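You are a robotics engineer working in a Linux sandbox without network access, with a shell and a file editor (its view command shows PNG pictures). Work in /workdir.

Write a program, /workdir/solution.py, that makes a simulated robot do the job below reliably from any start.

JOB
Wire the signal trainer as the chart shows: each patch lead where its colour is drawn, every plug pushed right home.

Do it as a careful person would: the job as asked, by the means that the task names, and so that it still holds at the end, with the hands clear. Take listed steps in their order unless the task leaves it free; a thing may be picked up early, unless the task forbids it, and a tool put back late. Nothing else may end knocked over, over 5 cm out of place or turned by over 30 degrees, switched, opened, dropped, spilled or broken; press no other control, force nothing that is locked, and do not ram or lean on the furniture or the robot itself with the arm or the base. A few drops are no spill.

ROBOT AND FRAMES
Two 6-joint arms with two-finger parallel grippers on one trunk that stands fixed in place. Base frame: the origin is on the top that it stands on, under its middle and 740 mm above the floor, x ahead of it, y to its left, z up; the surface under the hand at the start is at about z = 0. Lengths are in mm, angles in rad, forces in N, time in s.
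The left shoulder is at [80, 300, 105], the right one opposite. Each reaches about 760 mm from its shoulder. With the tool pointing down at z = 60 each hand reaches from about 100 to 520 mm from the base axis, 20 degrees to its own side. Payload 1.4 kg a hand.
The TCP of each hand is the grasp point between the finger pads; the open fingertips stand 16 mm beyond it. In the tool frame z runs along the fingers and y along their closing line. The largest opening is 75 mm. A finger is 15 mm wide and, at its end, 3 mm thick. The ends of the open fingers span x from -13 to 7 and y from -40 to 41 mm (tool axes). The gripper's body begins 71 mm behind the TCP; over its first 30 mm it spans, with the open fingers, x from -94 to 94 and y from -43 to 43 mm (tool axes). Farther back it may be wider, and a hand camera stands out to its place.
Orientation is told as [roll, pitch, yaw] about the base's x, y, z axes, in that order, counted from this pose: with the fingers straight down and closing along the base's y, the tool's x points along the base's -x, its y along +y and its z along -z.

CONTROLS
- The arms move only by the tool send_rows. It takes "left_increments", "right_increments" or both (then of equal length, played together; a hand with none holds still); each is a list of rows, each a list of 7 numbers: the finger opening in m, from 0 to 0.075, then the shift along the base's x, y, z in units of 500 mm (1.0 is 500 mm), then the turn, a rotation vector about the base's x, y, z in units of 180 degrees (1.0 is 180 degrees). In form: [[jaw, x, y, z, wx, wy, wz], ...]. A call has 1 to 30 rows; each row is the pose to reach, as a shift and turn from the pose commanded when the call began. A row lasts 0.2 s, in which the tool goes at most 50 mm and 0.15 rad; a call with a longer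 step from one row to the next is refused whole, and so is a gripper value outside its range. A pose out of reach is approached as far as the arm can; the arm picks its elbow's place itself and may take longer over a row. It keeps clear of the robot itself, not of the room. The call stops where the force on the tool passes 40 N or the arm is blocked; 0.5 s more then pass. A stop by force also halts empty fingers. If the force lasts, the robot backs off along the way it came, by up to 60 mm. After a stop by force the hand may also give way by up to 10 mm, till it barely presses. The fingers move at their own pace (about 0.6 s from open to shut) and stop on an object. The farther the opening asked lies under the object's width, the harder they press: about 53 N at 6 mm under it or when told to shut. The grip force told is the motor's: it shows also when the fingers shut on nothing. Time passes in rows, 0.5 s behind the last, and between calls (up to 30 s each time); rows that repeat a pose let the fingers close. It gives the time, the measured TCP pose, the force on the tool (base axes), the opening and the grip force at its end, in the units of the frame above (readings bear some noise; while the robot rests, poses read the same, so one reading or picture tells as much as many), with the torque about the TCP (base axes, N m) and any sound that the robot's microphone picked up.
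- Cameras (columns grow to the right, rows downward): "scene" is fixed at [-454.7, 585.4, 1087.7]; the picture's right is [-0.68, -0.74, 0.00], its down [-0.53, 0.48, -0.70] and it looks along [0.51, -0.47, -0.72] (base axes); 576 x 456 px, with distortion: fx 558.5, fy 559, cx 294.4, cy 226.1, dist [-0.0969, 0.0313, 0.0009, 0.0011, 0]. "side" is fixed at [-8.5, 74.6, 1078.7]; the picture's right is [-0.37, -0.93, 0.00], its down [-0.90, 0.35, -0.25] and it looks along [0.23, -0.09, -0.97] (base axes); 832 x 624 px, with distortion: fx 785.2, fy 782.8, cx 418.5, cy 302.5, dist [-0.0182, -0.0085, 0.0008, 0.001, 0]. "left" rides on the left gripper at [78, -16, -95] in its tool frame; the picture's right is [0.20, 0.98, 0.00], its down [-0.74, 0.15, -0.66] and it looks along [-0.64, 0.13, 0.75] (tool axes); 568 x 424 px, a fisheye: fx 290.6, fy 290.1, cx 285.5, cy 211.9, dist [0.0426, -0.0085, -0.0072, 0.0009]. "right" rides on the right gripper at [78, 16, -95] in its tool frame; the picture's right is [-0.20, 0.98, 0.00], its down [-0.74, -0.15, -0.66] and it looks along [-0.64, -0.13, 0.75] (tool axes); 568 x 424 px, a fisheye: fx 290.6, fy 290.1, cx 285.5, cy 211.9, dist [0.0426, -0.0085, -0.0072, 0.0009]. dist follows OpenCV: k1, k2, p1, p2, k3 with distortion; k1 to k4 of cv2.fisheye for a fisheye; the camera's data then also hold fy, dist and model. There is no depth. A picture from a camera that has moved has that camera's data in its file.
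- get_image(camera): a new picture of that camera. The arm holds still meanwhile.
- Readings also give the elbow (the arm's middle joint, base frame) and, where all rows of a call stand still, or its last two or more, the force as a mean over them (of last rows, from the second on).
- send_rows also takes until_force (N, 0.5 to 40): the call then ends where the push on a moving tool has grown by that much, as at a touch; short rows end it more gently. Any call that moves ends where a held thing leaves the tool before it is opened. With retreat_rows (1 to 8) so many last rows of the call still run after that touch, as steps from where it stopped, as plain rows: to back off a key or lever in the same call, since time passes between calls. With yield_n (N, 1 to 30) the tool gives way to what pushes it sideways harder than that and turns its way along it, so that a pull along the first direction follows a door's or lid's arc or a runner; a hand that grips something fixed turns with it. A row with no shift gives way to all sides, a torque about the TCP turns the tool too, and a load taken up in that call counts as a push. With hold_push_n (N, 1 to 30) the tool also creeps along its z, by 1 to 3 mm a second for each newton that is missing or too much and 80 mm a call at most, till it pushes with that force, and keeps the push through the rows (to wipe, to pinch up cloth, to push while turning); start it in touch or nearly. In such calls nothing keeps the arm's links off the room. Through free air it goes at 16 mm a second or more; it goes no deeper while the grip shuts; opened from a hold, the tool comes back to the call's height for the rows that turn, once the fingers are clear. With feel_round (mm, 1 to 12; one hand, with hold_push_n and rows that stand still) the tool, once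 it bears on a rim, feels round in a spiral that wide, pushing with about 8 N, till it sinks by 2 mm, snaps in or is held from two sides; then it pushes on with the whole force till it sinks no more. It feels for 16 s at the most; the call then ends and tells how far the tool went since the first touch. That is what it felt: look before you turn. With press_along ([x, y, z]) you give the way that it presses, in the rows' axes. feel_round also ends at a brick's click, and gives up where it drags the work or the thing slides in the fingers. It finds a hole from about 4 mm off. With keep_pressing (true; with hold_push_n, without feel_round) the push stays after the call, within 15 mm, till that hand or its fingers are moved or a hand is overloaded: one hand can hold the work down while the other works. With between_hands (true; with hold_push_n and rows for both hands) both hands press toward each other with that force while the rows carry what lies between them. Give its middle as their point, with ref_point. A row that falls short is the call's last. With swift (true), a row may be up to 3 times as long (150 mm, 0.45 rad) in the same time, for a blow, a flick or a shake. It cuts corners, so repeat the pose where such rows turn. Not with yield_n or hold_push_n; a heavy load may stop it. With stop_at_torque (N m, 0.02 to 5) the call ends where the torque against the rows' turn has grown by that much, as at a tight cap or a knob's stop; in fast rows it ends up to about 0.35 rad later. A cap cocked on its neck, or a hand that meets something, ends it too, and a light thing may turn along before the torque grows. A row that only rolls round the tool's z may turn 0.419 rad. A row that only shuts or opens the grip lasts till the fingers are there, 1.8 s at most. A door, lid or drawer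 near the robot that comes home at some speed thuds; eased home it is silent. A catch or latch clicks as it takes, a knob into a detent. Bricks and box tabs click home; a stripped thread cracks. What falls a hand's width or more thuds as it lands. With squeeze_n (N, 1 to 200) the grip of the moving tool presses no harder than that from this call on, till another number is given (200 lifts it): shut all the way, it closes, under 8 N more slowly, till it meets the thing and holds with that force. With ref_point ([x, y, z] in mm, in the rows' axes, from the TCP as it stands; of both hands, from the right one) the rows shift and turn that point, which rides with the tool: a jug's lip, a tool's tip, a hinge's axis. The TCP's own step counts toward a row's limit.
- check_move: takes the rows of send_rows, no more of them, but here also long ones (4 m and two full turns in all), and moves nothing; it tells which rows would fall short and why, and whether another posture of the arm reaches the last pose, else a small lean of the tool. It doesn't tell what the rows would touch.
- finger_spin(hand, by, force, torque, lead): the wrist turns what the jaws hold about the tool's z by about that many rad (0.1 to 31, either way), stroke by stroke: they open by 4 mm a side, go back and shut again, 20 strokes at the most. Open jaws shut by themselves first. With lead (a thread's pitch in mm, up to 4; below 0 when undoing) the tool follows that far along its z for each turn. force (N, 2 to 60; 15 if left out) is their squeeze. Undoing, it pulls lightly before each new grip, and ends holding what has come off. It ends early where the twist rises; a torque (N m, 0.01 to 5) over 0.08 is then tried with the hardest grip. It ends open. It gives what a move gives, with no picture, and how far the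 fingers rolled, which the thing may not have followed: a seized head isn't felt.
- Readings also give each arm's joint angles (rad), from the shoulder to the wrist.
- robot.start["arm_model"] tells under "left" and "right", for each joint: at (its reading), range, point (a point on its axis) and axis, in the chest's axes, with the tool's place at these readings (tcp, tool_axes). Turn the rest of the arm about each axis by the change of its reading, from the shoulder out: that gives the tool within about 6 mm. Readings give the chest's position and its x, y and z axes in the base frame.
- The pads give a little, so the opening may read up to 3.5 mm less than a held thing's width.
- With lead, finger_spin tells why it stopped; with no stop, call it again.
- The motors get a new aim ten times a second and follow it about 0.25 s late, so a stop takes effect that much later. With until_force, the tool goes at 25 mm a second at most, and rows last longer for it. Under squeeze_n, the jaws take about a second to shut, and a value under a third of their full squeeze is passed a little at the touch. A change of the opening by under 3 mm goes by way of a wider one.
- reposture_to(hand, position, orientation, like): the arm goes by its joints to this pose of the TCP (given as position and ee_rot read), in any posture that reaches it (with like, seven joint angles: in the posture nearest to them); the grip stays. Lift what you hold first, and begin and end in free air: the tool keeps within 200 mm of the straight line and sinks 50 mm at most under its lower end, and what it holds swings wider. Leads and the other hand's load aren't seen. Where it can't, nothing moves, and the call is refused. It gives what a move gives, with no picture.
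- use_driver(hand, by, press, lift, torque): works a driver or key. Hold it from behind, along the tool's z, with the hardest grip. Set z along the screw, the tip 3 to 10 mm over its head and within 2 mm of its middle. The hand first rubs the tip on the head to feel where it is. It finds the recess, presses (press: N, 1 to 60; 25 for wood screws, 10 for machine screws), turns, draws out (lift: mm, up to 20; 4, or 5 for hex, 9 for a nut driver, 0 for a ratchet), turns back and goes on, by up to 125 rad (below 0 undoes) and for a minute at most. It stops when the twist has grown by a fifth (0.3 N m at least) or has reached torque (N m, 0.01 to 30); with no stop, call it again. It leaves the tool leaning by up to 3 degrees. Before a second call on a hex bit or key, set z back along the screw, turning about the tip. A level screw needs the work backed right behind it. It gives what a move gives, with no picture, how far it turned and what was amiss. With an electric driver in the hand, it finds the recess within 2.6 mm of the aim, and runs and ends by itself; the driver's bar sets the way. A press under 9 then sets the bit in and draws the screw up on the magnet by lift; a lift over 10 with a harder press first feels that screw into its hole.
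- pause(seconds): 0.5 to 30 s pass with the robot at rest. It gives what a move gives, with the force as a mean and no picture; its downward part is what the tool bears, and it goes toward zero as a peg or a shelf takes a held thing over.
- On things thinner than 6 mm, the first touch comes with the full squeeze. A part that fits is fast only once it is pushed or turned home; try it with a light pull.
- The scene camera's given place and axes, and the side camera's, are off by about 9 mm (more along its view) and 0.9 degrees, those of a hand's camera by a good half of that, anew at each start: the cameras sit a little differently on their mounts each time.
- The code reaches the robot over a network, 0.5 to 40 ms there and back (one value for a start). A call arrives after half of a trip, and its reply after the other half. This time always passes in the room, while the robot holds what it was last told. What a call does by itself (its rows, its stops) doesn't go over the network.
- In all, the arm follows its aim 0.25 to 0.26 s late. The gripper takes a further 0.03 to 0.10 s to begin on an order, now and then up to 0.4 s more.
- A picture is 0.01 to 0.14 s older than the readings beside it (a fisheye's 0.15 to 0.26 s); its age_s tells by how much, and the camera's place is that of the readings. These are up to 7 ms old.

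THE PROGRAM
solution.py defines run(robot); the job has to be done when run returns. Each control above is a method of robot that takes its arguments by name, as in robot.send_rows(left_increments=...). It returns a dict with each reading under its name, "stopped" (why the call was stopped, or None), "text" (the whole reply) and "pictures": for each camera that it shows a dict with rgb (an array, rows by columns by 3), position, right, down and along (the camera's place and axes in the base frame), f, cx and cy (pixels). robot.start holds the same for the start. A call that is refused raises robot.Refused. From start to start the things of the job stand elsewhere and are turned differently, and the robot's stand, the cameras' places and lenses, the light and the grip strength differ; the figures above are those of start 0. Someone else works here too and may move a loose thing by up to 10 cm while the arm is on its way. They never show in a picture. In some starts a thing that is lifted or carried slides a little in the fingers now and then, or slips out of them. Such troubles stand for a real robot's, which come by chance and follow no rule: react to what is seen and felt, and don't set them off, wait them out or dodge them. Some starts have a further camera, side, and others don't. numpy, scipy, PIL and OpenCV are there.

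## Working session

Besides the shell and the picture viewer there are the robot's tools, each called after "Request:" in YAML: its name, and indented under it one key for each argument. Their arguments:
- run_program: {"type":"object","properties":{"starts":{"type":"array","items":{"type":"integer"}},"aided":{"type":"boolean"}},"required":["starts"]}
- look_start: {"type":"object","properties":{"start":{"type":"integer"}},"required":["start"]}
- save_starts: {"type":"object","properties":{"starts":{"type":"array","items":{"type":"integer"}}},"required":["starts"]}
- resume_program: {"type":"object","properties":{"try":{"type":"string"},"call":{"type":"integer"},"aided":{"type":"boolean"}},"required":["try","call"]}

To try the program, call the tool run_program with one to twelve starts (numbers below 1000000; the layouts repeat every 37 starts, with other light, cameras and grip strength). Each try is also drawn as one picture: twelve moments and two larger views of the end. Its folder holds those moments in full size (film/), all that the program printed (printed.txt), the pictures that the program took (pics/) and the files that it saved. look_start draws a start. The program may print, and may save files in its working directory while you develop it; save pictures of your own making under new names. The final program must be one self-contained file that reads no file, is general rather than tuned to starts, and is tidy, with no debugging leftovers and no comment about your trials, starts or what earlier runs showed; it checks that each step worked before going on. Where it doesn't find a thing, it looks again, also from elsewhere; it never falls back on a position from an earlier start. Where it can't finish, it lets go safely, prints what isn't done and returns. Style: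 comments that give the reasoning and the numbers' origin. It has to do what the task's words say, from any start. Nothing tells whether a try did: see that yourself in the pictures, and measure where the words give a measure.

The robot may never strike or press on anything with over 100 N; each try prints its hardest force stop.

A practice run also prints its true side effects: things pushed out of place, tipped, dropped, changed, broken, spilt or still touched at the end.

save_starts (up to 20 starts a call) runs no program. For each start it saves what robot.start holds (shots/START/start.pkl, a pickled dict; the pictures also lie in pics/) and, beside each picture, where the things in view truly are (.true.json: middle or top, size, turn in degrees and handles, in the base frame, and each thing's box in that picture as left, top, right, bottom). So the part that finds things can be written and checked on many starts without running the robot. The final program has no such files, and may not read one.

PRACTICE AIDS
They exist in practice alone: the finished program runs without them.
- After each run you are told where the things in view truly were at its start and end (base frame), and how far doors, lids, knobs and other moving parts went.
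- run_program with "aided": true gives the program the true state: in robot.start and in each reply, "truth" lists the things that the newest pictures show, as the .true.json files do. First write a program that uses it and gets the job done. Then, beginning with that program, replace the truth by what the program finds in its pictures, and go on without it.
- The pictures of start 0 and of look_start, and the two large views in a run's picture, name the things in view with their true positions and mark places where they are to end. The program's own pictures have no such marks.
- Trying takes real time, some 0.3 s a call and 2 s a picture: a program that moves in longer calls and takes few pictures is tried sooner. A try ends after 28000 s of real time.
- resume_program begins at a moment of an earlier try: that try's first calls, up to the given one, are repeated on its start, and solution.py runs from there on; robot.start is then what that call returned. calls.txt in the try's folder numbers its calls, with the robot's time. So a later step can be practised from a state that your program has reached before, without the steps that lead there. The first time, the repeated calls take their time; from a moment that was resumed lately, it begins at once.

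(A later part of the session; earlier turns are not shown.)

```bash
cd /workdir && awk '/def insert/,/def let_go/' old036/h_job.py && awk '/def lower/,/def relocate/' old036/h_job.py && awk '/def take\(/,/def pivot/' old036/h_job.py && python3 sm.py 036 && python3 sm.py 037
```

```text
    def insert(self, arm, socket):
        """Finds the socket with the pin's tip and pushes the plug home."""
        bench, distance_doubt, misses, sweeps = self.bench, 2., 0, 0
        for _, side, _ in bench.insertions(arm, socket, arm.held[3:], arm.tether)[:1]:
            R = tool_axes(side, -arm.held[3])
            p = bench.world(SOCKETS[socket]) + 20 * UP - R @ held_tip(arm.held)
            self.travel(arm, arm.solve(p, R), 140, hold=2)
            DBG.say('hover', bench.local(arm.pose[0]) - bench.local(p), 'side', (side - bench.yaw) / DEG, 'wound, spare', np.array(arm.tether.along(arm.q[None]))[1:, 0] / [DEG, 1])  #DBG
            if norm(arm.pose[0] - p) > 16:
                raise Setback('the cable holds the hand back')
            while misses < 7 and sweeps < 6:
                view, _ = self.inspect(arm, np.array([2, .6, 2, 4 * DEG]), distance_doubt, 15.)
                if not upright(arm.held, 6 * DEG):
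                    raise Setback('the plug turned in the fingers')
                mouth, up = self.sight_socket(view, socket)
                R = exp_rot(np.cross(UP, up)) @ tool_axes(side, -arm.held[3])
                arm.sounds = ''
                depth = self.peck(arm, mouth, R)
                found = depth > 6.5 or depth > 1.5 and self.press(arm, mouth, [8]) > depth + 3
                if not found:
                    # The tip stood on the panel, and that tells how far from the camera it is.
                    ray = unit(held_tip(arm.held) - arm.camera()[0])
                    arm.held = arm.held + np.r_[ray * np.clip((depth - .5) / (R @ ray)[2], -6, 6), 0]
                    distance_doubt, misses = .2, misses + 1
                    found = misses in (2, 4, 6) and self.rub(arm, mouth, R, np.linspace(3, 11, 30), 3)
                if found and self.push_home(arm, mouth):
                    return
                self.withdraw(arm, mouth)
                if found or misses in (3, 5):
                    DBG.say('== SWEEP', socket, sweeps)  #DBG
                    self.rub(arm, mouth, R, np.minimum(7 + 3 * np.arange(20), 22 + 6 * (sweeps % 3)), 8)
                    distance_doubt, sweeps = 2., sweeps + 1
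                    self.withdraw(arm, mouth)
                arm.glide(mouth + 20 * UP - R @ held_tip(arm.held), R, hold=2)
        raise Setback('the plug did not go into socket %s' % LABELS[socket])

    def let_go(self, arm):
    def lower(self, arm, plug, grasp):
        """Lowers the open fingers about a plug, till their tips are on the floor if it lies there."""
        _, p, R, _, opening = grasp
        touch = p + (tip_drop(R, opening) - tip_drop(R, 12)) * UP
        arm.follow(np.vstack([arm.straight(touch + 17 * UP, R), arm.solve(touch + 7 * UP, R)]), step=7)
        DBG.say('down', arm.pose[0] - touch, arm.force)  #DBG
        if (arm.pose[0] - touch)[2] < 17:
            arm.glide(touch - 8 * UP * (p[2] - tip_drop(R, 12) < plug.floor + 4), R, step=7)
            DBG.say('down', arm.pose[0] - touch, arm.force)  #DBG
        if (arm.pose[0] - touch)[2] > 5.5:
            raise Setback('the fingers came down on something')

    def relocate(self, colour, plug):
    def take(self, arm, plug, grasp):
        """Grips a lying plug so lightly that it can still be turned between the pads."""
        self.seen[self.colour] = [other._replace(sure=False) for other in self.seen[self.colour] if other is not plug]
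        self.lower(arm, plug, grasp)
        # At 14.5 mm the plug cannot stand on its edge. The shoulder then takes the load off the tips.
        arm.grip(14.5, squeeze_n=200)
        ease, eased = np.array([0, -.5, 0, 0, 0, 0]) * PLAY, 0
        arm.send([arm.q + ease], touching=True)
        for _ in range(8):
            arm.grip(0., squeeze_n=4)
            DBG.say('gripped', arm.pose[0] - grasp.p, arm.width, arm.squeeze)  #DBG
            if arm.squeeze > 9 and arm.width > 9:   # a grip can be made harder but not lighter
                arm.grip(14.8, squeeze_n=200)
            elif arm.width > 12.5 and eased < 3:    # the fingertips still rub on the table
                arm.send([arm.q + arm.lag + ease], touching=True)
                eased += 1
            else:
                break
        arm.held, self.taken = grasp.grip, grasp
        arm.glide(grasp.p + 30 * UP, grasp.R, hold=2)
        if arm.squeeze > 10 or not holding(arm):
            raise Setback('the plug was not gripped by its body')
        DBG.grip(self, arm)  #DBG

    def pivot(self, arm, goal):
0: gre11R@52..✓ gre2R@99.✓ yel8L@137..✓ yel3L@182..✓ red10L@232 !turned red10L@264 !slip red10L@292 red10L@296 !slip red10L@327 !slip blu9L@353..✓ blu6L@396 !nogo blu6L@434 !taut blu6R@471 !down blu6L@485 !nogo bla7R@514..✓ bla13R@575 bla13R@581.✓ whi12R@637.✓ MV@693 !missed MV@709 whi5R@722.. SWEEP 5 0. SWEEP 5 1. SWEEP 5 2. SWEEP 5 3.. SWEEP 5 4.. !nogo CAP 8
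1: gre11R@52..✓ gre2R@111... SWEEP 2 0.. SWEEP 2 1.. !nogo gre2R@252 !grip gre2R@271 !slip gre2R@304 !turned yel8L@336.✓ MV@389 yel3L@405 !heldup yel3R@440 !slip yel3R@471 !down yel3R@487 yel3R@495 !heldup red0L@520..✓ red10L@567.✓ blu9L@605. !turned blu9L@646..✓ MV@705 !missed MV@721 !missed MV@737 !missed MV@753 !missed CAP 5
3: gre11R@29.✓ gre2R@66. SWEEP 2 0.. SWEEP 2 1.✓ yel8R@203.✓ yel3R@240.✓ red0R@277.✓ red10R@316.✓ blu9R@353.✓ blu6R@392.✓ bla7R@446.✓ bla13R@482 !down bla13R@497.✓ whi12R@536.✓ whi5R@574.✓ DONE 12 t 1049.7
5: gre11R@55..✓ gre2R@99.✓ yel8L@156.✓ yel3L@193... SWEEP 3 0.✓ red0L@301 !noturn red0L@351 red0L@355... SWEEP 0 0. SWEEP 0 1.. SWEEP 0 2.. !nogo red0L@545 FORCE@550 !taut red0L@575 FORCE@578 !down blu9L@585. SWEEP 9 0 !slip blu9L@660 blu9L@666 !down blu9L@709 blu9L@723 !noturn CAP 4
7: gre11R@29.✓ gre2R@77..✓ yel8R@124.✓ yel3R@158..✓ red10R@221..✓ red0R@290..✓ blu9R@353.✓ blu6R@390.✓ bla7R@436.✓ bla13R@472..✓ whi12R@521.✓ whi5R@581..✓ DONE 12 t 1156.0
9: gre11R@26..✓ gre2R@73..✓ yel8R@122.✓ yel3R@160. SWEEP 3 0. SWEEP 3 1. SWEEP 3 2... SWEEP 3 3.. SWEEP 3 4. SWEEP 3 5 !nogo MV@455 yel3R@468.✓ red0R@525..✓ red10R@573.✓ blu9R@613..✓ blu6R@660 !down blu6R@672..✓ bla7R@727..✓ MV@793 !missed !nostay CAP 9
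10: gre11R@52..✓ gre2R@97... SWEEP 2 0.. SWEEP 2 1.. !nogo gre2R@233.✓ yel8L@289.✓ yel3L@332 yel3L@336..✓ red0L@401..✓ red10L@455..✓ blu9L@508.✓ blu6L@567..✓ bla7R@619.✓ bla13R@660..✓ whi12R@713.✓ whi5R@765 !turned CAP 11
13: gre11R@28.✓ gre2R@67.✓ yel8R@132.✓ MV@175 yel3R@188.. SWEEP 3 0.✓ red10R@293.✓ red0R@329..✓ blu9R@380..✓ blu6R@429.✓ MV@471 bla7R@488 !grip MV@517 MV@532 bla7R@547..✓ MV@594 !down MV@605 !down MV@616 bla13R@630..✓ whi12R@680.✓ whi5R@762... SWEEP 5 0.. SWEEP 5 1.✓ DONE 12 t 1681.4
16: gre11R@55..✓ gre2R@103.✓ yel8L@145 FORCE@150..✓ yel3L@191..✓ red0L@238..✓ red10L@284 !turned red10L@318 red10L@322 !grip red10L@340..✓ blu9L@387 !down blu9L@397 !down blu9L@420..✓ blu6L@474 !nogo blu6R@506..✓ bla7R@556.✓ bla13R@609 !turned bla13R@640.✓ whi12R@695... SWEEP 12 0.. SWEEP 12 1.. !nogo CAP 10
19: gre11R@30.✓ gre2R@82.✓ yel8R@141.✓ yel3R@195 !slip yel3R@222.✓ red0R@262... SWEEP 0 0.✓ red10R@366. SWEEP 10 0. !turned red10R@445.✓ blu9R@500... SWEEP 9 0.. SWEEP 9 1.. !nogo blu9R@638 blu9R@642.✓ blu6R@696..✓ bla7R@747. !turned bla7R@788..✓ bla13R@851 bla13R@857 !grip CAP 9
21: gre11R@54..✓ gre2R@102.✓ yel8L@140..✓ yel3L@189.✓ red0L@232..✓ red10L@281...✓ blu9L@354.✓ blu6L@393...✓ bla7R@466..✓ bla13R@534..✓ !nostay !nostay whi12R@656.✓ CAP 11
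24: gre11R@29.✓ gre2R@84..✓ yel8R@151.✓ yel3R@194 !slip yel3R@227... SWEEP 3 0.. SWEEP 3 1.. !nogo yel3R@366.✓ red10R@416... SWEEP 10 0.. SWEEP 10 1.. !nogo red10R@556 FORCE@562. SWEEP 10 0. SWEEP 10 1. SWEEP 10 2. SWEEP 10 3. SWEEP 10 4. SWEEP 10 5 !nogo red0R@781.✓ CAP 5
{'turned': 8, 'slip': 8, 'nogo': 13, 'taut': 2, 'down': 10, 'missed': 6, 'grip': 4, 'heldup': 2, 'noturn': 2, 'nostay': 3}
0: gre11R@51✓ gre2R@110✓ yel8L@167✓ yel3L@211.✓ PROUD yellow 3 POP st.✓ PROUD yellow 3 POP st.✓ PROUD yellow 3 POP st.✓ SNAG@347 UNHOOK 0 SNAG@357 SNAG@361 UNHOOK 0 SNAG@365 SNAG@369 UNHOOK 1 SNAG@373 SNAG@377 UNHOOK 2 SNAG@381 SNAG@385 UNHOOK 3 SNAG@387 SNAG@389 !lost SNAG@399 UNHOOK 0 SNAG@401 SNAG@403 UNHOOK 1 SNAG@405 SNAG@407 UNHOOK 2 SNAG@409 SNAG@411 UNHOOK 3 SNAG@413 SNAG@415 SNAG@417 UNHOOK 0 SNAG@419 SNAG@421 UNHOOK 1 SNAG@423 SNAG@425 UNHOOK 2 SNAG@427 SNAG@429 UNHOOK 3 SNAG@431 SNAG@433 SNAG@435 UNHOOK 0 SNAG@437 SNAG@439 UNHOOK 1 SNAG@441 SNAG@443 UNHOOK 2 SNAG@445 SNAG@447 UNHOOK 3 SNAG@449 SNAG@451 SNAG@453 UNHOOK 0 SNAG@455 SNAG@457 UNHOOK 1 SNAG@459 SNAG@461 UNHOOK 2 SNAG@463 SNAG@465 UNHOOK 3 SNAG@467 SNAG@469 SNAG@471 UNHOOK 0 SNAG@473 SNAG@475 UNHOOK 1 SNAG@477 SNAG@479 UNHOOK 2 SNAG@481 SNAG@483 UNHOOK 3 SNAG@485 SNAG@487 SNAG@489 UNHOOK 0 SNAG@491 SNAG@493 UNHOOK 1 SNAG@495 SNAG@497 UNHOOK 2 SNAG@499 SNAG@501 UNHOOK 3 SNAG@503 SNAG@505 SNAG@507 UNHOOK 0 SNAG@509 SNAG@511 UNHOOK 1 SNAG@513 SNAG@515 UNHOOK 2 SNAG@517 SNAG@519 UNHOOK 3 SNAG@521 SNAG@523 SNAG@525 UNHOOK 0 SNAG@527 SNAG@529 UNHOOK 1 SNAG@531 SNAG@533 UNHOOK 2 SNAG@535 SNAG@537 UNHOOK 3 SNAG@539 SNAG@541 SNAG@543 UNHOOK 0 SNAG@545 SNAG@547 UNHOOK 1 SNAG@549 SNAG@551 UNHOOK 2 SNAG@553 SNAG@555 UNHOOK 3 SNAG@557 SNAG@559 SNAG@561 UNHOOK 0 SNAG@563 SNAG@565 UNHOOK 1 SNAG@567 SNAG@569 UNHOOK 2 SNAG@571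 SNAG@573 UNHOOK 3 SNAG@575 SNAG@577 SNAG@579 UNHOOK 0 SNAG@581 SNAG@583 UNHOOK 1 SNAG@585 SNAG@587 UNHOOK 2 SNAG@589 SNAG@591 UNHOOK 3 SNAG@593 SNAG@595 SNAG@597 UNHOOK 0 SNAG@599 SNAG@601 UNHOOK 1 SNAG@603 SNAG@605 UNHOOK 2 SNAG@607 SNAG@609 UNHOOK 3 SNAG@611 SNAG@613 SNAG@615 SNAG@617 UNHOOK 0 SNAG@619 SNAG@621 UNHOOK 1 SNAG@623 SNAG@625 UNHOOK 2 SNAG@627 SNAG@629 UNHOOK 3 SNAG@631 SNAG@633 SNAG@635 UNHOOK 0 SNAG@637 SNAG@639 UNHOOK 1 SNAG@641 SNAG@643 UNHOOK 2 SNAG@645 SNAG@647 UNHOOK 3 SNAG@649 SNAG@651 SNAG@656 UNHOOK 0 SNAG@658 SNAG@660 UNHOOK 1 SNAG@662 SNAG@664 UNHOOK 2 SNAG@667 SNAG@669 UNHOOK 3 SNAG@671 SNAG@673 SNAG@675 UNHOOK 0 SNAG@677 SNAG@679 UNHOOK 1 SNAG@681 SNAG@683 UNHOOK 2 SNAG@685 SNAG@687 UNHOOK 3 SNAG@689 SNAG@691 SNAG@693 UNHOOK 0 SNAG@695 SNAG@697 UNHOOK 1 SNAG@699 SNAG@701 UNHOOK 2 SNAG@703 SNAG@705 UNHOOK 3 SNAG@707 SNAG@709 SNAG@711 UNHOOK 0 SNAG@713 SNAG@715 UNHOOK 1 SNAG@717 SNAG@719 UNHOOK 2 SNAG@721 SNAG@723 UNHOOK 3 SNAG@725 SNAG@727 SNAG@729 UNHOOK 0 SNAG@731 SNAG@733 UNHOOK 1 SNAG@735 SNAG@737 UNHOOK 2 SNAG@739 SNAG@741 UNHOOK 3 SNAG@743 SNAG@745 SNAG@747 UNHOOK 0 SNAG@749 SNAG@751 UNHOOK 1 SNAG@753 SNAG@755 UNHOOK 2 SNAG@757 SNAG@759 UNHOOK 3 SNAG@761 SNAG@763 SNAG@765 UNHOOK 0 SNAG@767 SNAG@769 UNHOOK 1 SNAG@771 SNAG@773 UNHOOK 2 SNAG@775 SNAG@777 UNHOOK 3 SNAG@779 SNAG@781 SNAG@783 UNHOOK 0 SNAG@785 SNAG@787 UNHOOK 1 SNAG@789 SNAG@791 UNHOOK 2 SNAG@793 SNAG@795 UNHOOK 3 SNAG@797 SNAG@799 !lost SNAG@806 UNHOOK 0 SNAG@808 SNAG@810 UNHOOK 1 SNAG@812 SNAG@814 UNHOOK 2 SNAG@816 SNAG@818 UNHOOK 3 SNAG@820 SNAG@822 SNAG@824 UNHOOK 0 SNAG@826 SNAG@828 UNHOOK 1 SNAG@830 SNAG@832 UNHOOK 2 SNAG@834 SNAG@836 UNHOOK 3 SNAG@838 SNAG@840 SNAG@842 UNHOOK 0 SNAG@844 SNAG@846 UNHOOK 1 SNAG@848 SNAG@850 UNHOOK 2 SNAG@852 SNAG@854 UNHOOK 3 SNAG@856 SNAG@858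 SNAG@860 UNHOOK 0 SNAG@862 SNAG@864 UNHOOK 1 SNAG@866 SNAG@868 UNHOOK 2 SNAG@870 SNAG@872 UNHOOK 3 SNAG@874 SNAG@876 SNAG@878 UNHOOK 0 SNAG@880 SNAG@882 UNHOOK 1 SNAG@884 SNAG@886 UNHOOK 2 SNAG@888 SNAG@890 UNHOOK 3 SNAG@892 SNAG@894 SNAG@896 UNHOOK 0 SNAG@898 SNAG@900 UNHOOK 1 SNAG@902 SNAG@904 UNHOOK 2 SNAG@906 SNAG@908 UNHOOK 3 SNAG@910 SNAG@912 SNAG@914 UNHOOK 0 SNAG@916 SNAG@918 UNHOOK 1 SNAG@920 SNAG@922 UNHOOK 2 SNAG@924 SNAG@926 UNHOOK 3 SNAG@928 SNAG@930 SNAG@932 UNHOOK 0 SNAG@934 SNAG@936 UNHOOK 1 SNAG@938 SNAG@940 UNHOOK 2 SNAG@942 SNAG@944 UNHOOK 3 SNAG@946 SNAG@948 SNAG@950 UNHOOK 0 SNAG@952 SNAG@954 UNHOOK 1 SNAG@956 SNAG@958 UNHOOK 2 SNAG@960 SNAG@962 UNHOOK 3 SNAG@964 SNAG@966 SNAG@968 UNHOOK 0 SNAG@970 SNAG@972 UNHOOK 1 SNAG@974 SNAG@976 UNHOOK 2 SNAG@978 SNAG@980 UNHOOK 3 SNAG@982 SNAG@984 SNAG@986 UNHOOK 0 SNAG@988 SNAG@990 UNHOOK 1 SNAG@992 SNAG@994 UNHOOK 2 SNAG@996 SNAG@998 UNHOOK 3 SNAG@1000 SNAG@1002 SNAG@1004 UNHOOK 0 SNAG@1006 SNAG@1008 UNHOOK 1 SNAG@1010 SNAG@1012 UNHOOK 2 SNAG@1014 SNAG@1016 UNHOOK 3 SNAG@1018 SNAG@1020 SNAG@1022 UNHOOK 0 SNAG@1024 SNAG@1026 UNHOOK 1 SNAG@1028 SNAG@1030 UNHOOK 2 SNAG@1032 SNAG@1034 UNHOOK 3 SNAG@1036 SNAG@1038 SNAG@1044 UNHOOK 0 SNAG@1046 SNAG@1048 UNHOOK 1 SNAG@1050 SNAG@1052 UNHOOK 2 SNAG@1054 SNAG@1056 UNHOOK 3 SNAG@1058 SNAG@1060 SNAG@1062 UNHOOK 0 SNAG@1064 SNAG@1066 UNHOOK 1 SNAG@1068 SNAG@1070 UNHOOK 2 SNAG@1072 SNAG@1074 UNHOOK 3 SNAG@1076 SNAG@1078 SNAG@1080 UNHOOK 0 SNAG@1082 SNAG@1084 UNHOOK 1 SNAG@1086 SNAG@1088 UNHOOK 2 SNAG@1090 SNAG@1092 UNHOOK 3 SNAG@1094 SNAG@1096 SNAG@1098 UNHOOK 0 SNAG@1100 SNAG@1102 UNHOOK 1 SNAG@1104 SNAG@1106 UNHOOK 2 SNAG@1108 SNAG@1110 UNHOOK 3 SNAG@1112 SNAG@1114 SNAG@1116 UNHOOK 0 SNAG@1118 SNAG@1120 UNHOOK 1 SNAG@1122 SNAG@1124 UNHOOK 2 SNAG@1126 SNAG@1128 UNHOOK 3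 SNAG@1130 SNAG@1132 SNAG@1134 UNHOOK 0 SNAG@1136 SNAG@1138 UNHOOK 1 SNAG@1140 SNAG@1142 UNHOOK 2 SNAG@1144 SNAG@1146 UNHOOK 3 SNAG@1148 SNAG@1150 SNAG@1152 UNHOOK 0 SNAG@1154 SNAG@1156 UNHOOK 1 SNAG@1158 SNAG@1160 UNHOOK 2 SNAG@1162 SNAG@1164 UNHOOK 3 SNAG@1166 SNAG@1168 SNAG@1170 UNHOOK 0 SNAG@1172 SNAG@1174 UNHOOK 1 SNAG@1176 SNAG@1178 UNHOOK 2 SNAG@1180 SNAG@1182 UNHOOK 3 SNAG@1184 SNAG@1186 SNAG@1188 UNHOOK 0 SNAG@1190 SNAG@1192 UNHOOK 1 SNAG@1194 SNAG@1196 UNHOOK 2 SNAG@1198 SNAG@1200 UNHOOK 3 SNAG@1202 SNAG@1204 SNAG@1206 UNHOOK 0 SNAG@1208 SNAG@1210 UNHOOK 1 SNAG@1212 SNAG@1214 UNHOOK 2 SNAG@1216 SNAG@1218 UNHOOK 3 SNAG@1220 SNAG@1222 !lost SNAG@1229 UNHOOK 0 SNAG@1231 SNAG@1233 UNHOOK 1 SNAG@1235 SNAG@1237 UNHOOK 2 SNAG@1239 SNAG@1241 UNHOOK 3 SNAG@1243 SNAG@1245 SNAG@1247 UNHOOK 0 SNAG@1249 SNAG@1251 UNHOOK 1 SNAG@1253 SNAG@1255 UNHOOK 2 SNAG@1257 SNAG@1259 UNHOOK 3 SNAG@1261 SNAG@1263 SNAG@1265 UNHOOK 0 SNAG@1267 SNAG@1269 UNHOOK 1 SNAG@1271 SNAG@1273 UNHOOK 2 SNAG@1275 SNAG@1277 UNHOOK 3 SNAG@1279 SNAG@1281 SNAG@1283 UNHOOK 0 SNAG@1285 SNAG@1287 UNHOOK 1 SNAG@1289 SNAG@1291 UNHOOK 2 SNAG@1293 SNAG@1295 UNHOOK 3 SNAG@1297 SNAG@1299 SNAG@1301 UNHOOK 0 SNAG@1303 SNAG@1305 UNHOOK 1 SNAG@1307 SNAG@1309 UNHOOK 2 SNAG@1311 SNAG@1313 UNHOOK 3 SNAG@1315 SNAG@1317 SNAG@1319 UNHOOK 0 SNAG@1321 SNAG@1323 UNHOOK 1 SNAG@1325 SNAG@1327 UNHOOK 2 SNAG@1329 SNAG@1331 UNHOOK 3 SNAG@1333 SNAG@1335 SNAG@1337 UNHOOK 0 SNAG@1339 SNAG@1341 UNHOOK 1 SNAG@1343 SNAG@1345 UNHOOK 2 SNAG@1347 SNAG@1349 UNHOOK 3 SNAG@1351 SNAG@1353 SNAG@1355 UNHOOK 0 SNAG@1357 SNAG@1359 UNHOOK 1 SNAG@1361 SNAG@1363 UNHOOK 2 SNAG@1365 SNAG@1367 UNHOOK 3 SNAG@1369 SNAG@1371 SNAG@1373 UNHOOK 0 SNAG@1375 SNAG@1377 UNHOOK 1 SNAG@1379 SNAG@1381 UNHOOK 2 SNAG@1383 SNAG@1385 UNHOOK 3 SNAG@1387 SNAG@1389 SNAG@1391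 UNHOOK 0 SNAG@1393 SNAG@1395 UNHOOK 1 SNAG@1397 SNAG@1399 UNHOOK 2 SNAG@1401 SNAG@1403 UNHOOK 3 SNAG@1405 SNAG@1407 SNAG@1409 UNHOOK 0 SNAG@1411 SNAG@1413 UNHOOK 1 SNAG@1415 SNAG@1417 UNHOOK 2 SNAG@1419 SNAG@1421 UNHOOK 3 SNAG@1423 SNAG@1425 SNAG@1427 UNHOOK 0 SNAG@1429 SNAG@1431 UNHOOK 1 SNAG@1433 SNAG@1435 UNHOOK 2 SNAG@1437 SNAG@1439 UNHOOK 3 SNAG@1441 SNAG@1443 SNAG@1445 UNHOOK 0 SNAG@1447 SNAG@1449 UNHOOK 1 SNAG@1451 SNAG@1453 UNHOOK 2 SNAG@1455 SNAG@1457 UNHOOK 3 SNAG@1459 SNAG@1461 SNAG@1463 UNHOOK 0 SNAG@1465 SNAG@1467 UNHOOK 1 SNAG@1469 SNAG@1471 UNHOOK 2 SNAG@1473 SNAG@1475 UNHOOK 3 SNAG@1477 SNAG@1479 SNAG@1481 UNHOOK 0 SNAG@1483 SNAG@1485 UNHOOK 1 SNAG@1487 SNAG@1489 UNHOOK 2 SNAG@1491 SNAG@1493 UNHOOK 3 SNAG@1495 SNAG@1497 SNAG@1500 UNHOOK 0 SNAG@1502 SNAG@1504 UNHOOK 1 SNAG@1506 SNAG@1509 UNHOOK 2 SNAG@1511 SNAG@1514 UNHOOK 3 SNAG@1516 SNAG@1519 SNAG@1521 UNHOOK 0 SNAG@1523 SNAG@1525 UNHOOK 1 SNAG@1527 SNAG@1529 UNHOOK 2 SNAG@1531 SNAG@1533 UNHOOK 3 SNAG@1535 SNAG@1537 SNAG@1539 UNHOOK 0 SNAG@1541 SNAG@1543 UNHOOK 1 SNAG@1545 SNAG@1547 UNHOOK 2 SNAG@1549 SNAG@1551 UNHOOK 3 SNAG@1553 SNAG@1555 SNAG@1557 UNHOOK 0 SNAG@1559 SNAG@1561 UNHOOK 1 SNAG@1563 SNAG@1565 UNHOOK 2 SNAG@1567 SNAG@1569 UNHOOK 3 SNAG@1571 SNAG@1573 SNAG@1575 UNHOOK 0 SNAG@1577 SNAG@1579 UNHOOK 1 SNAG@1581 SNAG@1583 UNHOOK 2 SNAG@1585 SNAG@1587 UNHOOK 3 SNAG@1589 SNAG@1591 SNAG@1593 UNHOOK 0 SNAG@1595 SNAG@1597 UNHOOK 1 SNAG@1599 SNAG@1601 UNHOOK 2 SNAG@1603 SNAG@1605 UNHOOK 3 SNAG@1607 SNAG@1609 SNAG@1611 UNHOOK 0 SNAG@1613 SNAG@1615 UNHOOK 1 SNAG@1617 SNAG@1619 UNHOOK 2 SNAG@1621 SNAG@1623 UNHOOK 3 SNAG@1625 SNAG@1627 SNAG@1629 UNHOOK 0 SNAG@1631 SNAG@1633 UNHOOK 1 SNAG@1635 SNAG@1637 UNHOOK 2 SNAG@1639 SNAG@1641 UNHOOK 3 SNAG@1643 SNAG@1645 SNAG@1647 UNHOOK 0 SNAG@1649 SNAG@1651 UNHOOK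 1 SNAG@1653 SNAG@1655 UNHOOK 2 SNAG@1657 SNAG@1659 UNHOOK 3 SNAG@1661 SNAG@1663 !lost SNAG@1670 UNHOOK 0 SNAG@1672 SNAG@1674 UNHOOK 1 SNAG@1676 SNAG@1678 UNHOOK 2 SNAG@1680 SNAG@1682 UNHOOK 3 SNAG@1684 SNAG@1686 SNAG@1688 UNHOOK 0 SNAG@1690 SNAG@1692 UNHOOK 1 SNAG@1694 SNAG@1696 UNHOOK 2 SNAG@1698 SNAG@1700 UNHOOK 3 SNAG@1702 SNAG@1704 SNAG@1706 UNHOOK 0 SNAG@1708 SNAG@1710 UNHOOK 1 SNAG@1712 SNAG@1714 UNHOOK 2 SNAG@1716 SNAG@1718 UNHOOK 3 SNAG@1720 SNAG@1722 SNAG@1724 UNHOOK 0 SNAG@1726 SNAG@1728 UNHOOK 1 SNAG@1730 SNAG@1732 UNHOOK 2 SNAG@1734 SNAG@1736 UNHOOK 3 SNAG@1738 SNAG@1740 SNAG@1742 UNHOOK 0 SNAG@1744 SNAG@1746 UNHOOK 1 SNAG@1748 SNAG@1750 UNHOOK 2 SNAG@1752 SNAG@1754 UNHOOK 3 SNAG@1756 SNAG@1758 SNAG@1760 UNHOOK 0 SNAG@1762 SNAG@1764 UNHOOK 1 SNAG@1766 SNAG@1768 UNHOOK 2 SNAG@1770 SNAG@1772 UNHOOK 3 SNAG@1774 SNAG@1776 SNAG@1778 UNHOOK 0 SNAG@1780 SNAG@1782 UNHOOK 1 SNAG@1784 SNAG@1786 UNHOOK 2 SNAG@1788 SNAG@1790 UNHOOK 3 SNAG@1792 SNAG@1794 SNAG@1796 UNHOOK 0 SNAG@1798 SNAG@1800 UNHOOK 1 SNAG@1802 SNAG@1804 UNHOOK 2 SNAG@1806 SNAG@1808 UNHOOK 3 SNAG@1810 SNAG@1812 SNAG@1814 UNHOOK 0 SNAG@1816 SNAG@1818 UNHOOK 1 SNAG@1820 SNAG@1822 UNHOOK 2 SNAG@1824 SNAG@1826 UNHOOK 3 SNAG@1828 SNAG@1830 SNAG@1832 UNHOOK 0 SNAG@1834 SNAG@1836 UNHOOK 1 SNAG@1838 SNAG@1840 UNHOOK 2 SNAG@1842 SNAG@1844 UNHOOK 3 SNAG@1846 SNAG@1848 SNAG@1850 UNHOOK 0 SNAG@1852 SNAG@1854 UNHOOK 1 SNAG@1856 SNAG@1858 UNHOOK 2 SNAG@1860 SNAG@1862 UNHOOK 3 SNAG@1864 SNAG@1866 SNAG@1868 UNHOOK 0 SNAG@1870 SNAG@1872 UNHOOK 1 SNAG@1874 SNAG@1876 UNHOOK 2 SNAG@1878 SNAG@1880 UNHOOK 3 SNAG@1882 SNAG@1884 SNAG@1886 UNHOOK 0 SNAG@1888 SNAG@1890 UNHOOK 1 SNAG@1892 SNAG@1894 UNHOOK 2 SNAG@1896 SNAG@1898 UNHOOK 3 SNAG@1900 SNAG@1902 SNAG@1904 UNHOOK 0 SNAG@1906 SNAG@1908 UNHOOK 1 SNAG@1913 SNAG@1917 SNAG@1919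 UNHOOK 0 SNAG@1921 SNAG@1923 UNHOOK 1 SNAG@1925 SNAG@1927 UNHOOK 2 SNAG@1929 SNAG@1931 UNHOOK 3 SNAG@1933 SNAG@1935 SNAG@1937 UNHOOK 0 SNAG@1939 SNAG@1941 UNHOOK 1 SNAG@1943 SNAG@1945 UNHOOK 2 SNAG@1947 SNAG@1949 UNHOOK 3 SNAG@1951 SNAG@1953 SNAG@1955 UNHOOK 0 SNAG@1957 SNAG@1959 UNHOOK 1 SNAG@1961 SNAG@1963 UNHOOK 2 SNAG@1965 SNAG@1967 UNHOOK 3 SNAG@1969 SNAG@1971 SNAG@1973 UNHOOK 0 SNAG@1975 SNAG@1977 UNHOOK 1 SNAG@1979 SNAG@1981 UNHOOK 2 SNAG@1983 SNAG@1985 UNHOOK 3 SNAG@1987 SNAG@1989 SNAG@1991 UNHOOK 0 SNAG@1993 SNAG@1995 UNHOOK 1 SNAG@1997 SNAG@1999 UNHOOK 2 SNAG@2001 SNAG@2003 UNHOOK 3 SNAG@2005 SNAG@2007 SNAG@2009 UNHOOK 0 SNAG@2011 SNAG@2013 UNHOOK 1 SNAG@2015 SNAG@2017 UNHOOK 2 SNAG@2019 SNAG@2021 UNHOOK 3 SNAG@2023 SNAG@2025 SNAG@2027 UNHOOK 0 SNAG@2029 SNAG@2031 UNHOOK 1 SNAG@2033 SNAG@2035 UNHOOK 2 SNAG@2037 SNAG@2039 UNHOOK 3 SNAG@2041 SNAG@2043 SNAG@2051 UNHOOK 0 SNAG@2053 SNAG@2055 UNHOOK 1 SNAG@2059 SNAG@2061 UNHOOK 2 SNAG@2063 SNAG@2065 UNHOOK 3 SNAG@2067 SNAG@2069 SNAG@2071 UNHOOK 0 SNAG@2073 SNAG@2075 UNHOOK 1 SNAG@2078 SNAG@2081 UNHOOK 2 SNAG@2083 SNAG@2085 UNHOOK 3 SNAG@2087 SNAG@2089 !lost CAP 4
1: gre11R@53. st. st. st. st !slip gre11R@200. st !slip MV@296 gre11R@310.✓ gre2L@397. st. st. st. st. st. st !nogo gre2R@613.✓ yel8L@687✓ MV@737 yel3R@767 SNAG@781 !heldup yel3R@818. st. st. st FORCE@917. st.. st. st !nogo MV@1045 !missed REHANG yellow EXAM@1077 BUG@1082 !BUG MV@1096 !missed red0L@1121. st !slip red0L@1197 SNAG@1228 !heldup CAP 2
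2: gre11R@48. st. st. st. st !slip gre11R@208✓ gre2R@267✓ yel8L@328. st !slip yel8L@398✓ !lost REHANG yellow EXAM@543 BUG@548 !BUG !lost !lost !lost red10L@826. st..✓ red0L@923..✓ blu9L@994. st. st. st. st. st. st !nogo blu9L@1204. st. st. st !slip CAP 4
4: gre11R@28 !grip gre11R@83✓ gre2R@138. st✓ yel8R@240✓ yel3R@284✓ red10R@336✓ red0R@402✓ SNAG@473 UNHOOK 0 SNAG@478 blu9R@483✓ SNAG@536 UNHOOK 0 blu6R@549✓ bla7R@603. st.✓ MV@689 !missed MV@718 !missed SNAG@735 UNHOOK 0 SNAG@747 UNHOOK 1 SNAG@752 SNAG@757 UNHOOK 2 !noget REHANG black EXAM@812 BUG@816 !BUG !noget whi12R@852. st !slip whi12R@930✓ !lost REHANG white EXAM@1075 BUG@1080 !BUG !lost !lost !lost CAP 8
5: gre11R@49. st✓ gre2R@140..✓ PROUD green 2 POP st✓ yel8L@231✓ yel3L@277 !noway yel3L@319 !noway MV@378 yel3L@392 !noturn REHANG yellow EXAM@459 BUG@463 !BUG yel8L@478... st.. POP st !slip red0L@605..✓ red10L@679..✓ blu9L@758. st.. st !slip blu9L@873✓ !lost REHANG blue EXAM@1024 BUG@1028 !BUG !lost SNAG@1252 SNAG@1256 UNHOOK 0 SNAG@1267 UNHOOK 1 !lost !lost SNAG@1288 bla7R@1294 SNAG@1308 !heldup SNAG@1322 UNHOOK 0 SNAG@1326 SNAG@1330 UNHOOK 1 SNAG@1334 SNAG@1336 UNHOOK 2 SNAG@1338 SNAG@1340 UNHOOK 3 SNAG@1347 SNAG@1349 UNHOOK 0 SNAG@1355 UNHOOK 1 SNAG@1360 UNHOOK 2 SNAG@1362 UNHOOK 3 SNAG@1364 SNAG@1366 UNHOOK 0 SNAG@1368 UNHOOK 1 SNAG@1370 SNAG@1372 UNHOOK 2 SNAG@1374 UNHOOK 3 SNAG@1376 SNAG@1378 UNHOOK 0 SNAG@1380 UNHOOK 1 SNAG@1382 SNAG@1384 UNHOOK 2 SNAG@1386 UNHOOK 3 SNAG@1388 SNAG@1390 UNHOOK 0 SNAG@1392 UNHOOK 1 SNAG@1394 SNAG@1396 UNHOOK 2 SNAG@1398 UNHOOK 3 SNAG@1400 SNAG@1402 UNHOOK 0 SNAG@1404 UNHOOK 1 SNAG@1406 SNAG@1408 UNHOOK 2 SNAG@1410 UNHOOK 3 SNAG@1412 SNAG@1414 UNHOOK 0 SNAG@1416 UNHOOK 1 SNAG@1418 SNAG@1420 UNHOOK 2 SNAG@1422 UNHOOK 3 SNAG@1424 SNAG@1426 UNHOOK 0 SNAG@1428 UNHOOK 1 SNAG@1430 SNAG@1432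 UNHOOK 2 SNAG@1434 UNHOOK 3 SNAG@1436 SNAG@1438 UNHOOK 0 SNAG@1440 UNHOOK 1 SNAG@1442 SNAG@1444 UNHOOK 2 SNAG@1446 UNHOOK 3 SNAG@1448 SNAG@1450 UNHOOK 0 SNAG@1452 UNHOOK 1 SNAG@1454 SNAG@1456 UNHOOK 2 SNAG@1458 UNHOOK 3 SNAG@1460 SNAG@1462 UNHOOK 0 SNAG@1464 UNHOOK 1 SNAG@1466 SNAG@1468 UNHOOK 2 SNAG@1470 UNHOOK 3 SNAG@1472 SNAG@1474 UNHOOK 0 SNAG@1476 UNHOOK 1 SNAG@1478 SNAG@1480 UNHOOK 2 SNAG@1482 UNHOOK 3 SNAG@1484 SNAG@1486 UNHOOK 0 SNAG@1488 UNHOOK 1 SNAG@1490 SNAG@1492 UNHOOK 2 SNAG@1494 UNHOOK 3 SNAG@1496 SNAG@1498 UNHOOK 0 SNAG@1500 UNHOOK 1 SNAG@1502 SNAG@1504 UNHOOK 2 SNAG@1506 UNHOOK 3 SNAG@1508 SNAG@1510 UNHOOK 0 SNAG@1512 UNHOOK 1 SNAG@1514 SNAG@1516 UNHOOK 2 SNAG@1518 UNHOOK 3 SNAG@1520 SNAG@1522 UNHOOK 0 SNAG@1524 UNHOOK 1 SNAG@1526 SNAG@1528 UNHOOK 2 SNAG@1530 UNHOOK 3 SNAG@1532 SNAG@1534 UNHOOK 0 SNAG@1536 UNHOOK 1 SNAG@1538 SNAG@1540 UNHOOK 2 SNAG@1542 UNHOOK 3 SNAG@1544 SNAG@1546 UNHOOK 0 SNAG@1548 UNHOOK 1 SNAG@1550 SNAG@1552 UNHOOK 2 SNAG@1554 UNHOOK 3 SNAG@1556 SNAG@1558 UNHOOK 0 SNAG@1560 UNHOOK 1 SNAG@1562 SNAG@1564 UNHOOK 2 SNAG@1566 UNHOOK 3 SNAG@1568 SNAG@1570 UNHOOK 0 SNAG@1572 UNHOOK 1 SNAG@1574 SNAG@1576 UNHOOK 2 SNAG@1578 UNHOOK 3 SNAG@1580 SNAG@1582 UNHOOK 0 SNAG@1584 UNHOOK 1 SNAG@1586 SNAG@1588 UNHOOK 2 SNAG@1590 UNHOOK 3 SNAG@1592 SNAG@1594 UNHOOK 0 SNAG@1596 UNHOOK 1 SNAG@1598 SNAG@1600 UNHOOK 2 SNAG@1602 UNHOOK 3 SNAG@1604 SNAG@1606 UNHOOK 0 SNAG@1608 UNHOOK 1 SNAG@1610 SNAG@1612 UNHOOK 2 SNAG@1614 UNHOOK 3 SNAG@1616 SNAG@1618 UNHOOK 0 SNAG@1620 UNHOOK 1 SNAG@1622 SNAG@1624 UNHOOK 2 SNAG@1626 UNHOOK 3 SNAG@1628 SNAG@1630 UNHOOK 0 SNAG@1632 UNHOOK 1 SNAG@1634 SNAG@1636 UNHOOK 2 SNAG@1638 UNHOOK 3 SNAG@1640 SNAG@1642 UNHOOK 0 SNAG@1644 UNHOOK 1 SNAG@1646 SNAG@1648 UNHOOK 2 SNAG@1650 UNHOOK 3 SNAG@1652 SNAG@1654 UNHOOK 0 SNAG@1656 UNHOOK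 1 SNAG@1658 SNAG@1660 UNHOOK 2 SNAG@1662 UNHOOK 3 SNAG@1664 !lost CAP 4
8: gre11R@28✓ gre2R@75 !noturn gre2R@139✓ yel8R@207✓ yel3R@252✓ red10R@300✓ red0R@351✓ blu9R@396✓ blu6R@444.✓ bla7R@501✓ bla13R@545. st. st. st. st. st. st !nogo bla13R@788 !noturn bla13R@900 MV@912 bla13R@925. st. st. st. st. st. st !nogo REHANG black EXAM@1148 BUG@1153 !BUG MV@1177 bla13R@1195 !slip whi12R@1232✓ CAP 9
9: gre11R@26✓ gre2R@73.✓ yel8R@138✓ yel3R@184. st. st.. st. st✓ red0R@379✓ red10R@442✓ blu9R@496✓ blu6R@547. st..✓ bla7R@656... st✓ bla13R@754 !noturn bla13R@821 !noway bla13R@882✓ whi12R@928✓ whi5R@976✓ EXAM@1066 DONE 12 t 1560.2
11: gre11R@27.✓ gre2R@93✓ yel8R@145✓ yel3R@194✓ red0R@257✓ red10R@304✓ blu9R@355✓ blu6R@404. st !slip blu6R@530✓ bla7R@588✓ MV@645 bla13R@667. st !slip bla13R@762. st !slip bla13R@904 !lost REHANG black EXAM@1032 BUG@1036 !BUG MV@1135 bla13R@1196 SNAG@1210 SNAG@1214 SNAG@1218 MV@1258 bla7R@1322 !grip CAP 8
18: gre11R@51..✓ gre2R@130✓ yel8L@187✓ yel3L@233 !grip yel3L@298 !grip MV@363 yel3L@377✓ red0L@425✓ red10L@483. st.✓ blu9L@581.. st. st. st.. st✓ MV@772 blu6R@805 !grip blu6R@869 !grip MV@933 blu6R@948 !grip REHANG blue EXAM@1026 BUG@1030 !BUG blu9R@1047. st... st. st !slip bla7R@1218. st. st !slip bla7R@1325. st. st.✓ CAP 7
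19: gre11R@28✓ gre2R@76✓ yel8R@131✓ yel3R@179✓ red0R@231✓ red10R@286✓ blu9R@335✓ blu6R@385✓ bla7R@437✓ MV@534 bla13R@560✓ whi12R@611✓ whi5R@666. st !slip !lost REHANG white EXAM@835 BUG@839 !BUG !lost !lost !noget !lost SNAG@1260 SNAG@1266 SNAG@1271 !lost !lost CAP 10
24: gre11R@28✓ gre2R@80.✓ PROUD green 2 POP st.✓ PROUD green 2 POP st..✓ PROUD green 2 POP st. st✓ yel8R@270✓ MV@322 yel3R@341✓ red10R@398✓ MV@444 red0R@463.✓ blu9R@529✓ blu6R@578✓ bla7R@627✓ bla13R@675 !noway MV@735 bla13R@756✓ whi12R@808. st✓ whi5R@901. st !slip !lost REHANG white EXAM@1092 EXAM@1153 RESEAT 5 BUG@1157 !BUG REHANG white EXAM@1181 EXAM@1235 RESEAT 5 BUG@1239 !BUG !lost CAP 11
25: gre11R@26✓ MV@73 gre2R@93 !grip MV@158 gre2R@179✓ yel8R@240✓ yel3R@285.✓ red10R@344. st !slip red10R@416.✓ PROUD red 10 POP st. FORCE@499 st !slip red0R@529 !grip MV@595 red10R@615... st✓ !noget REHANG red EXAM@733 BUG@735 !BUG !noget !noget !noget blu9R@786✓ blu6R@832 !noway blu6R@874.✓ MV@939 !down MV@967 bla13R@984✓ bla7R@1033✓ SNAG@1085 UNHOOK 0 MV@1100 !down MV@1126 !down MV@1153 whi12R@1166✓ whi5R@1219✓ !noget !noget CAP 10
{'lost': 27, 'slip': 19, 'nogo': 5, 'heldup': 3, 'missed': 4, 'BUG': 13, 'grip': 9, 'noget': 9, 'noway': 5, 'noturn': 4, 'down': 3}
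```

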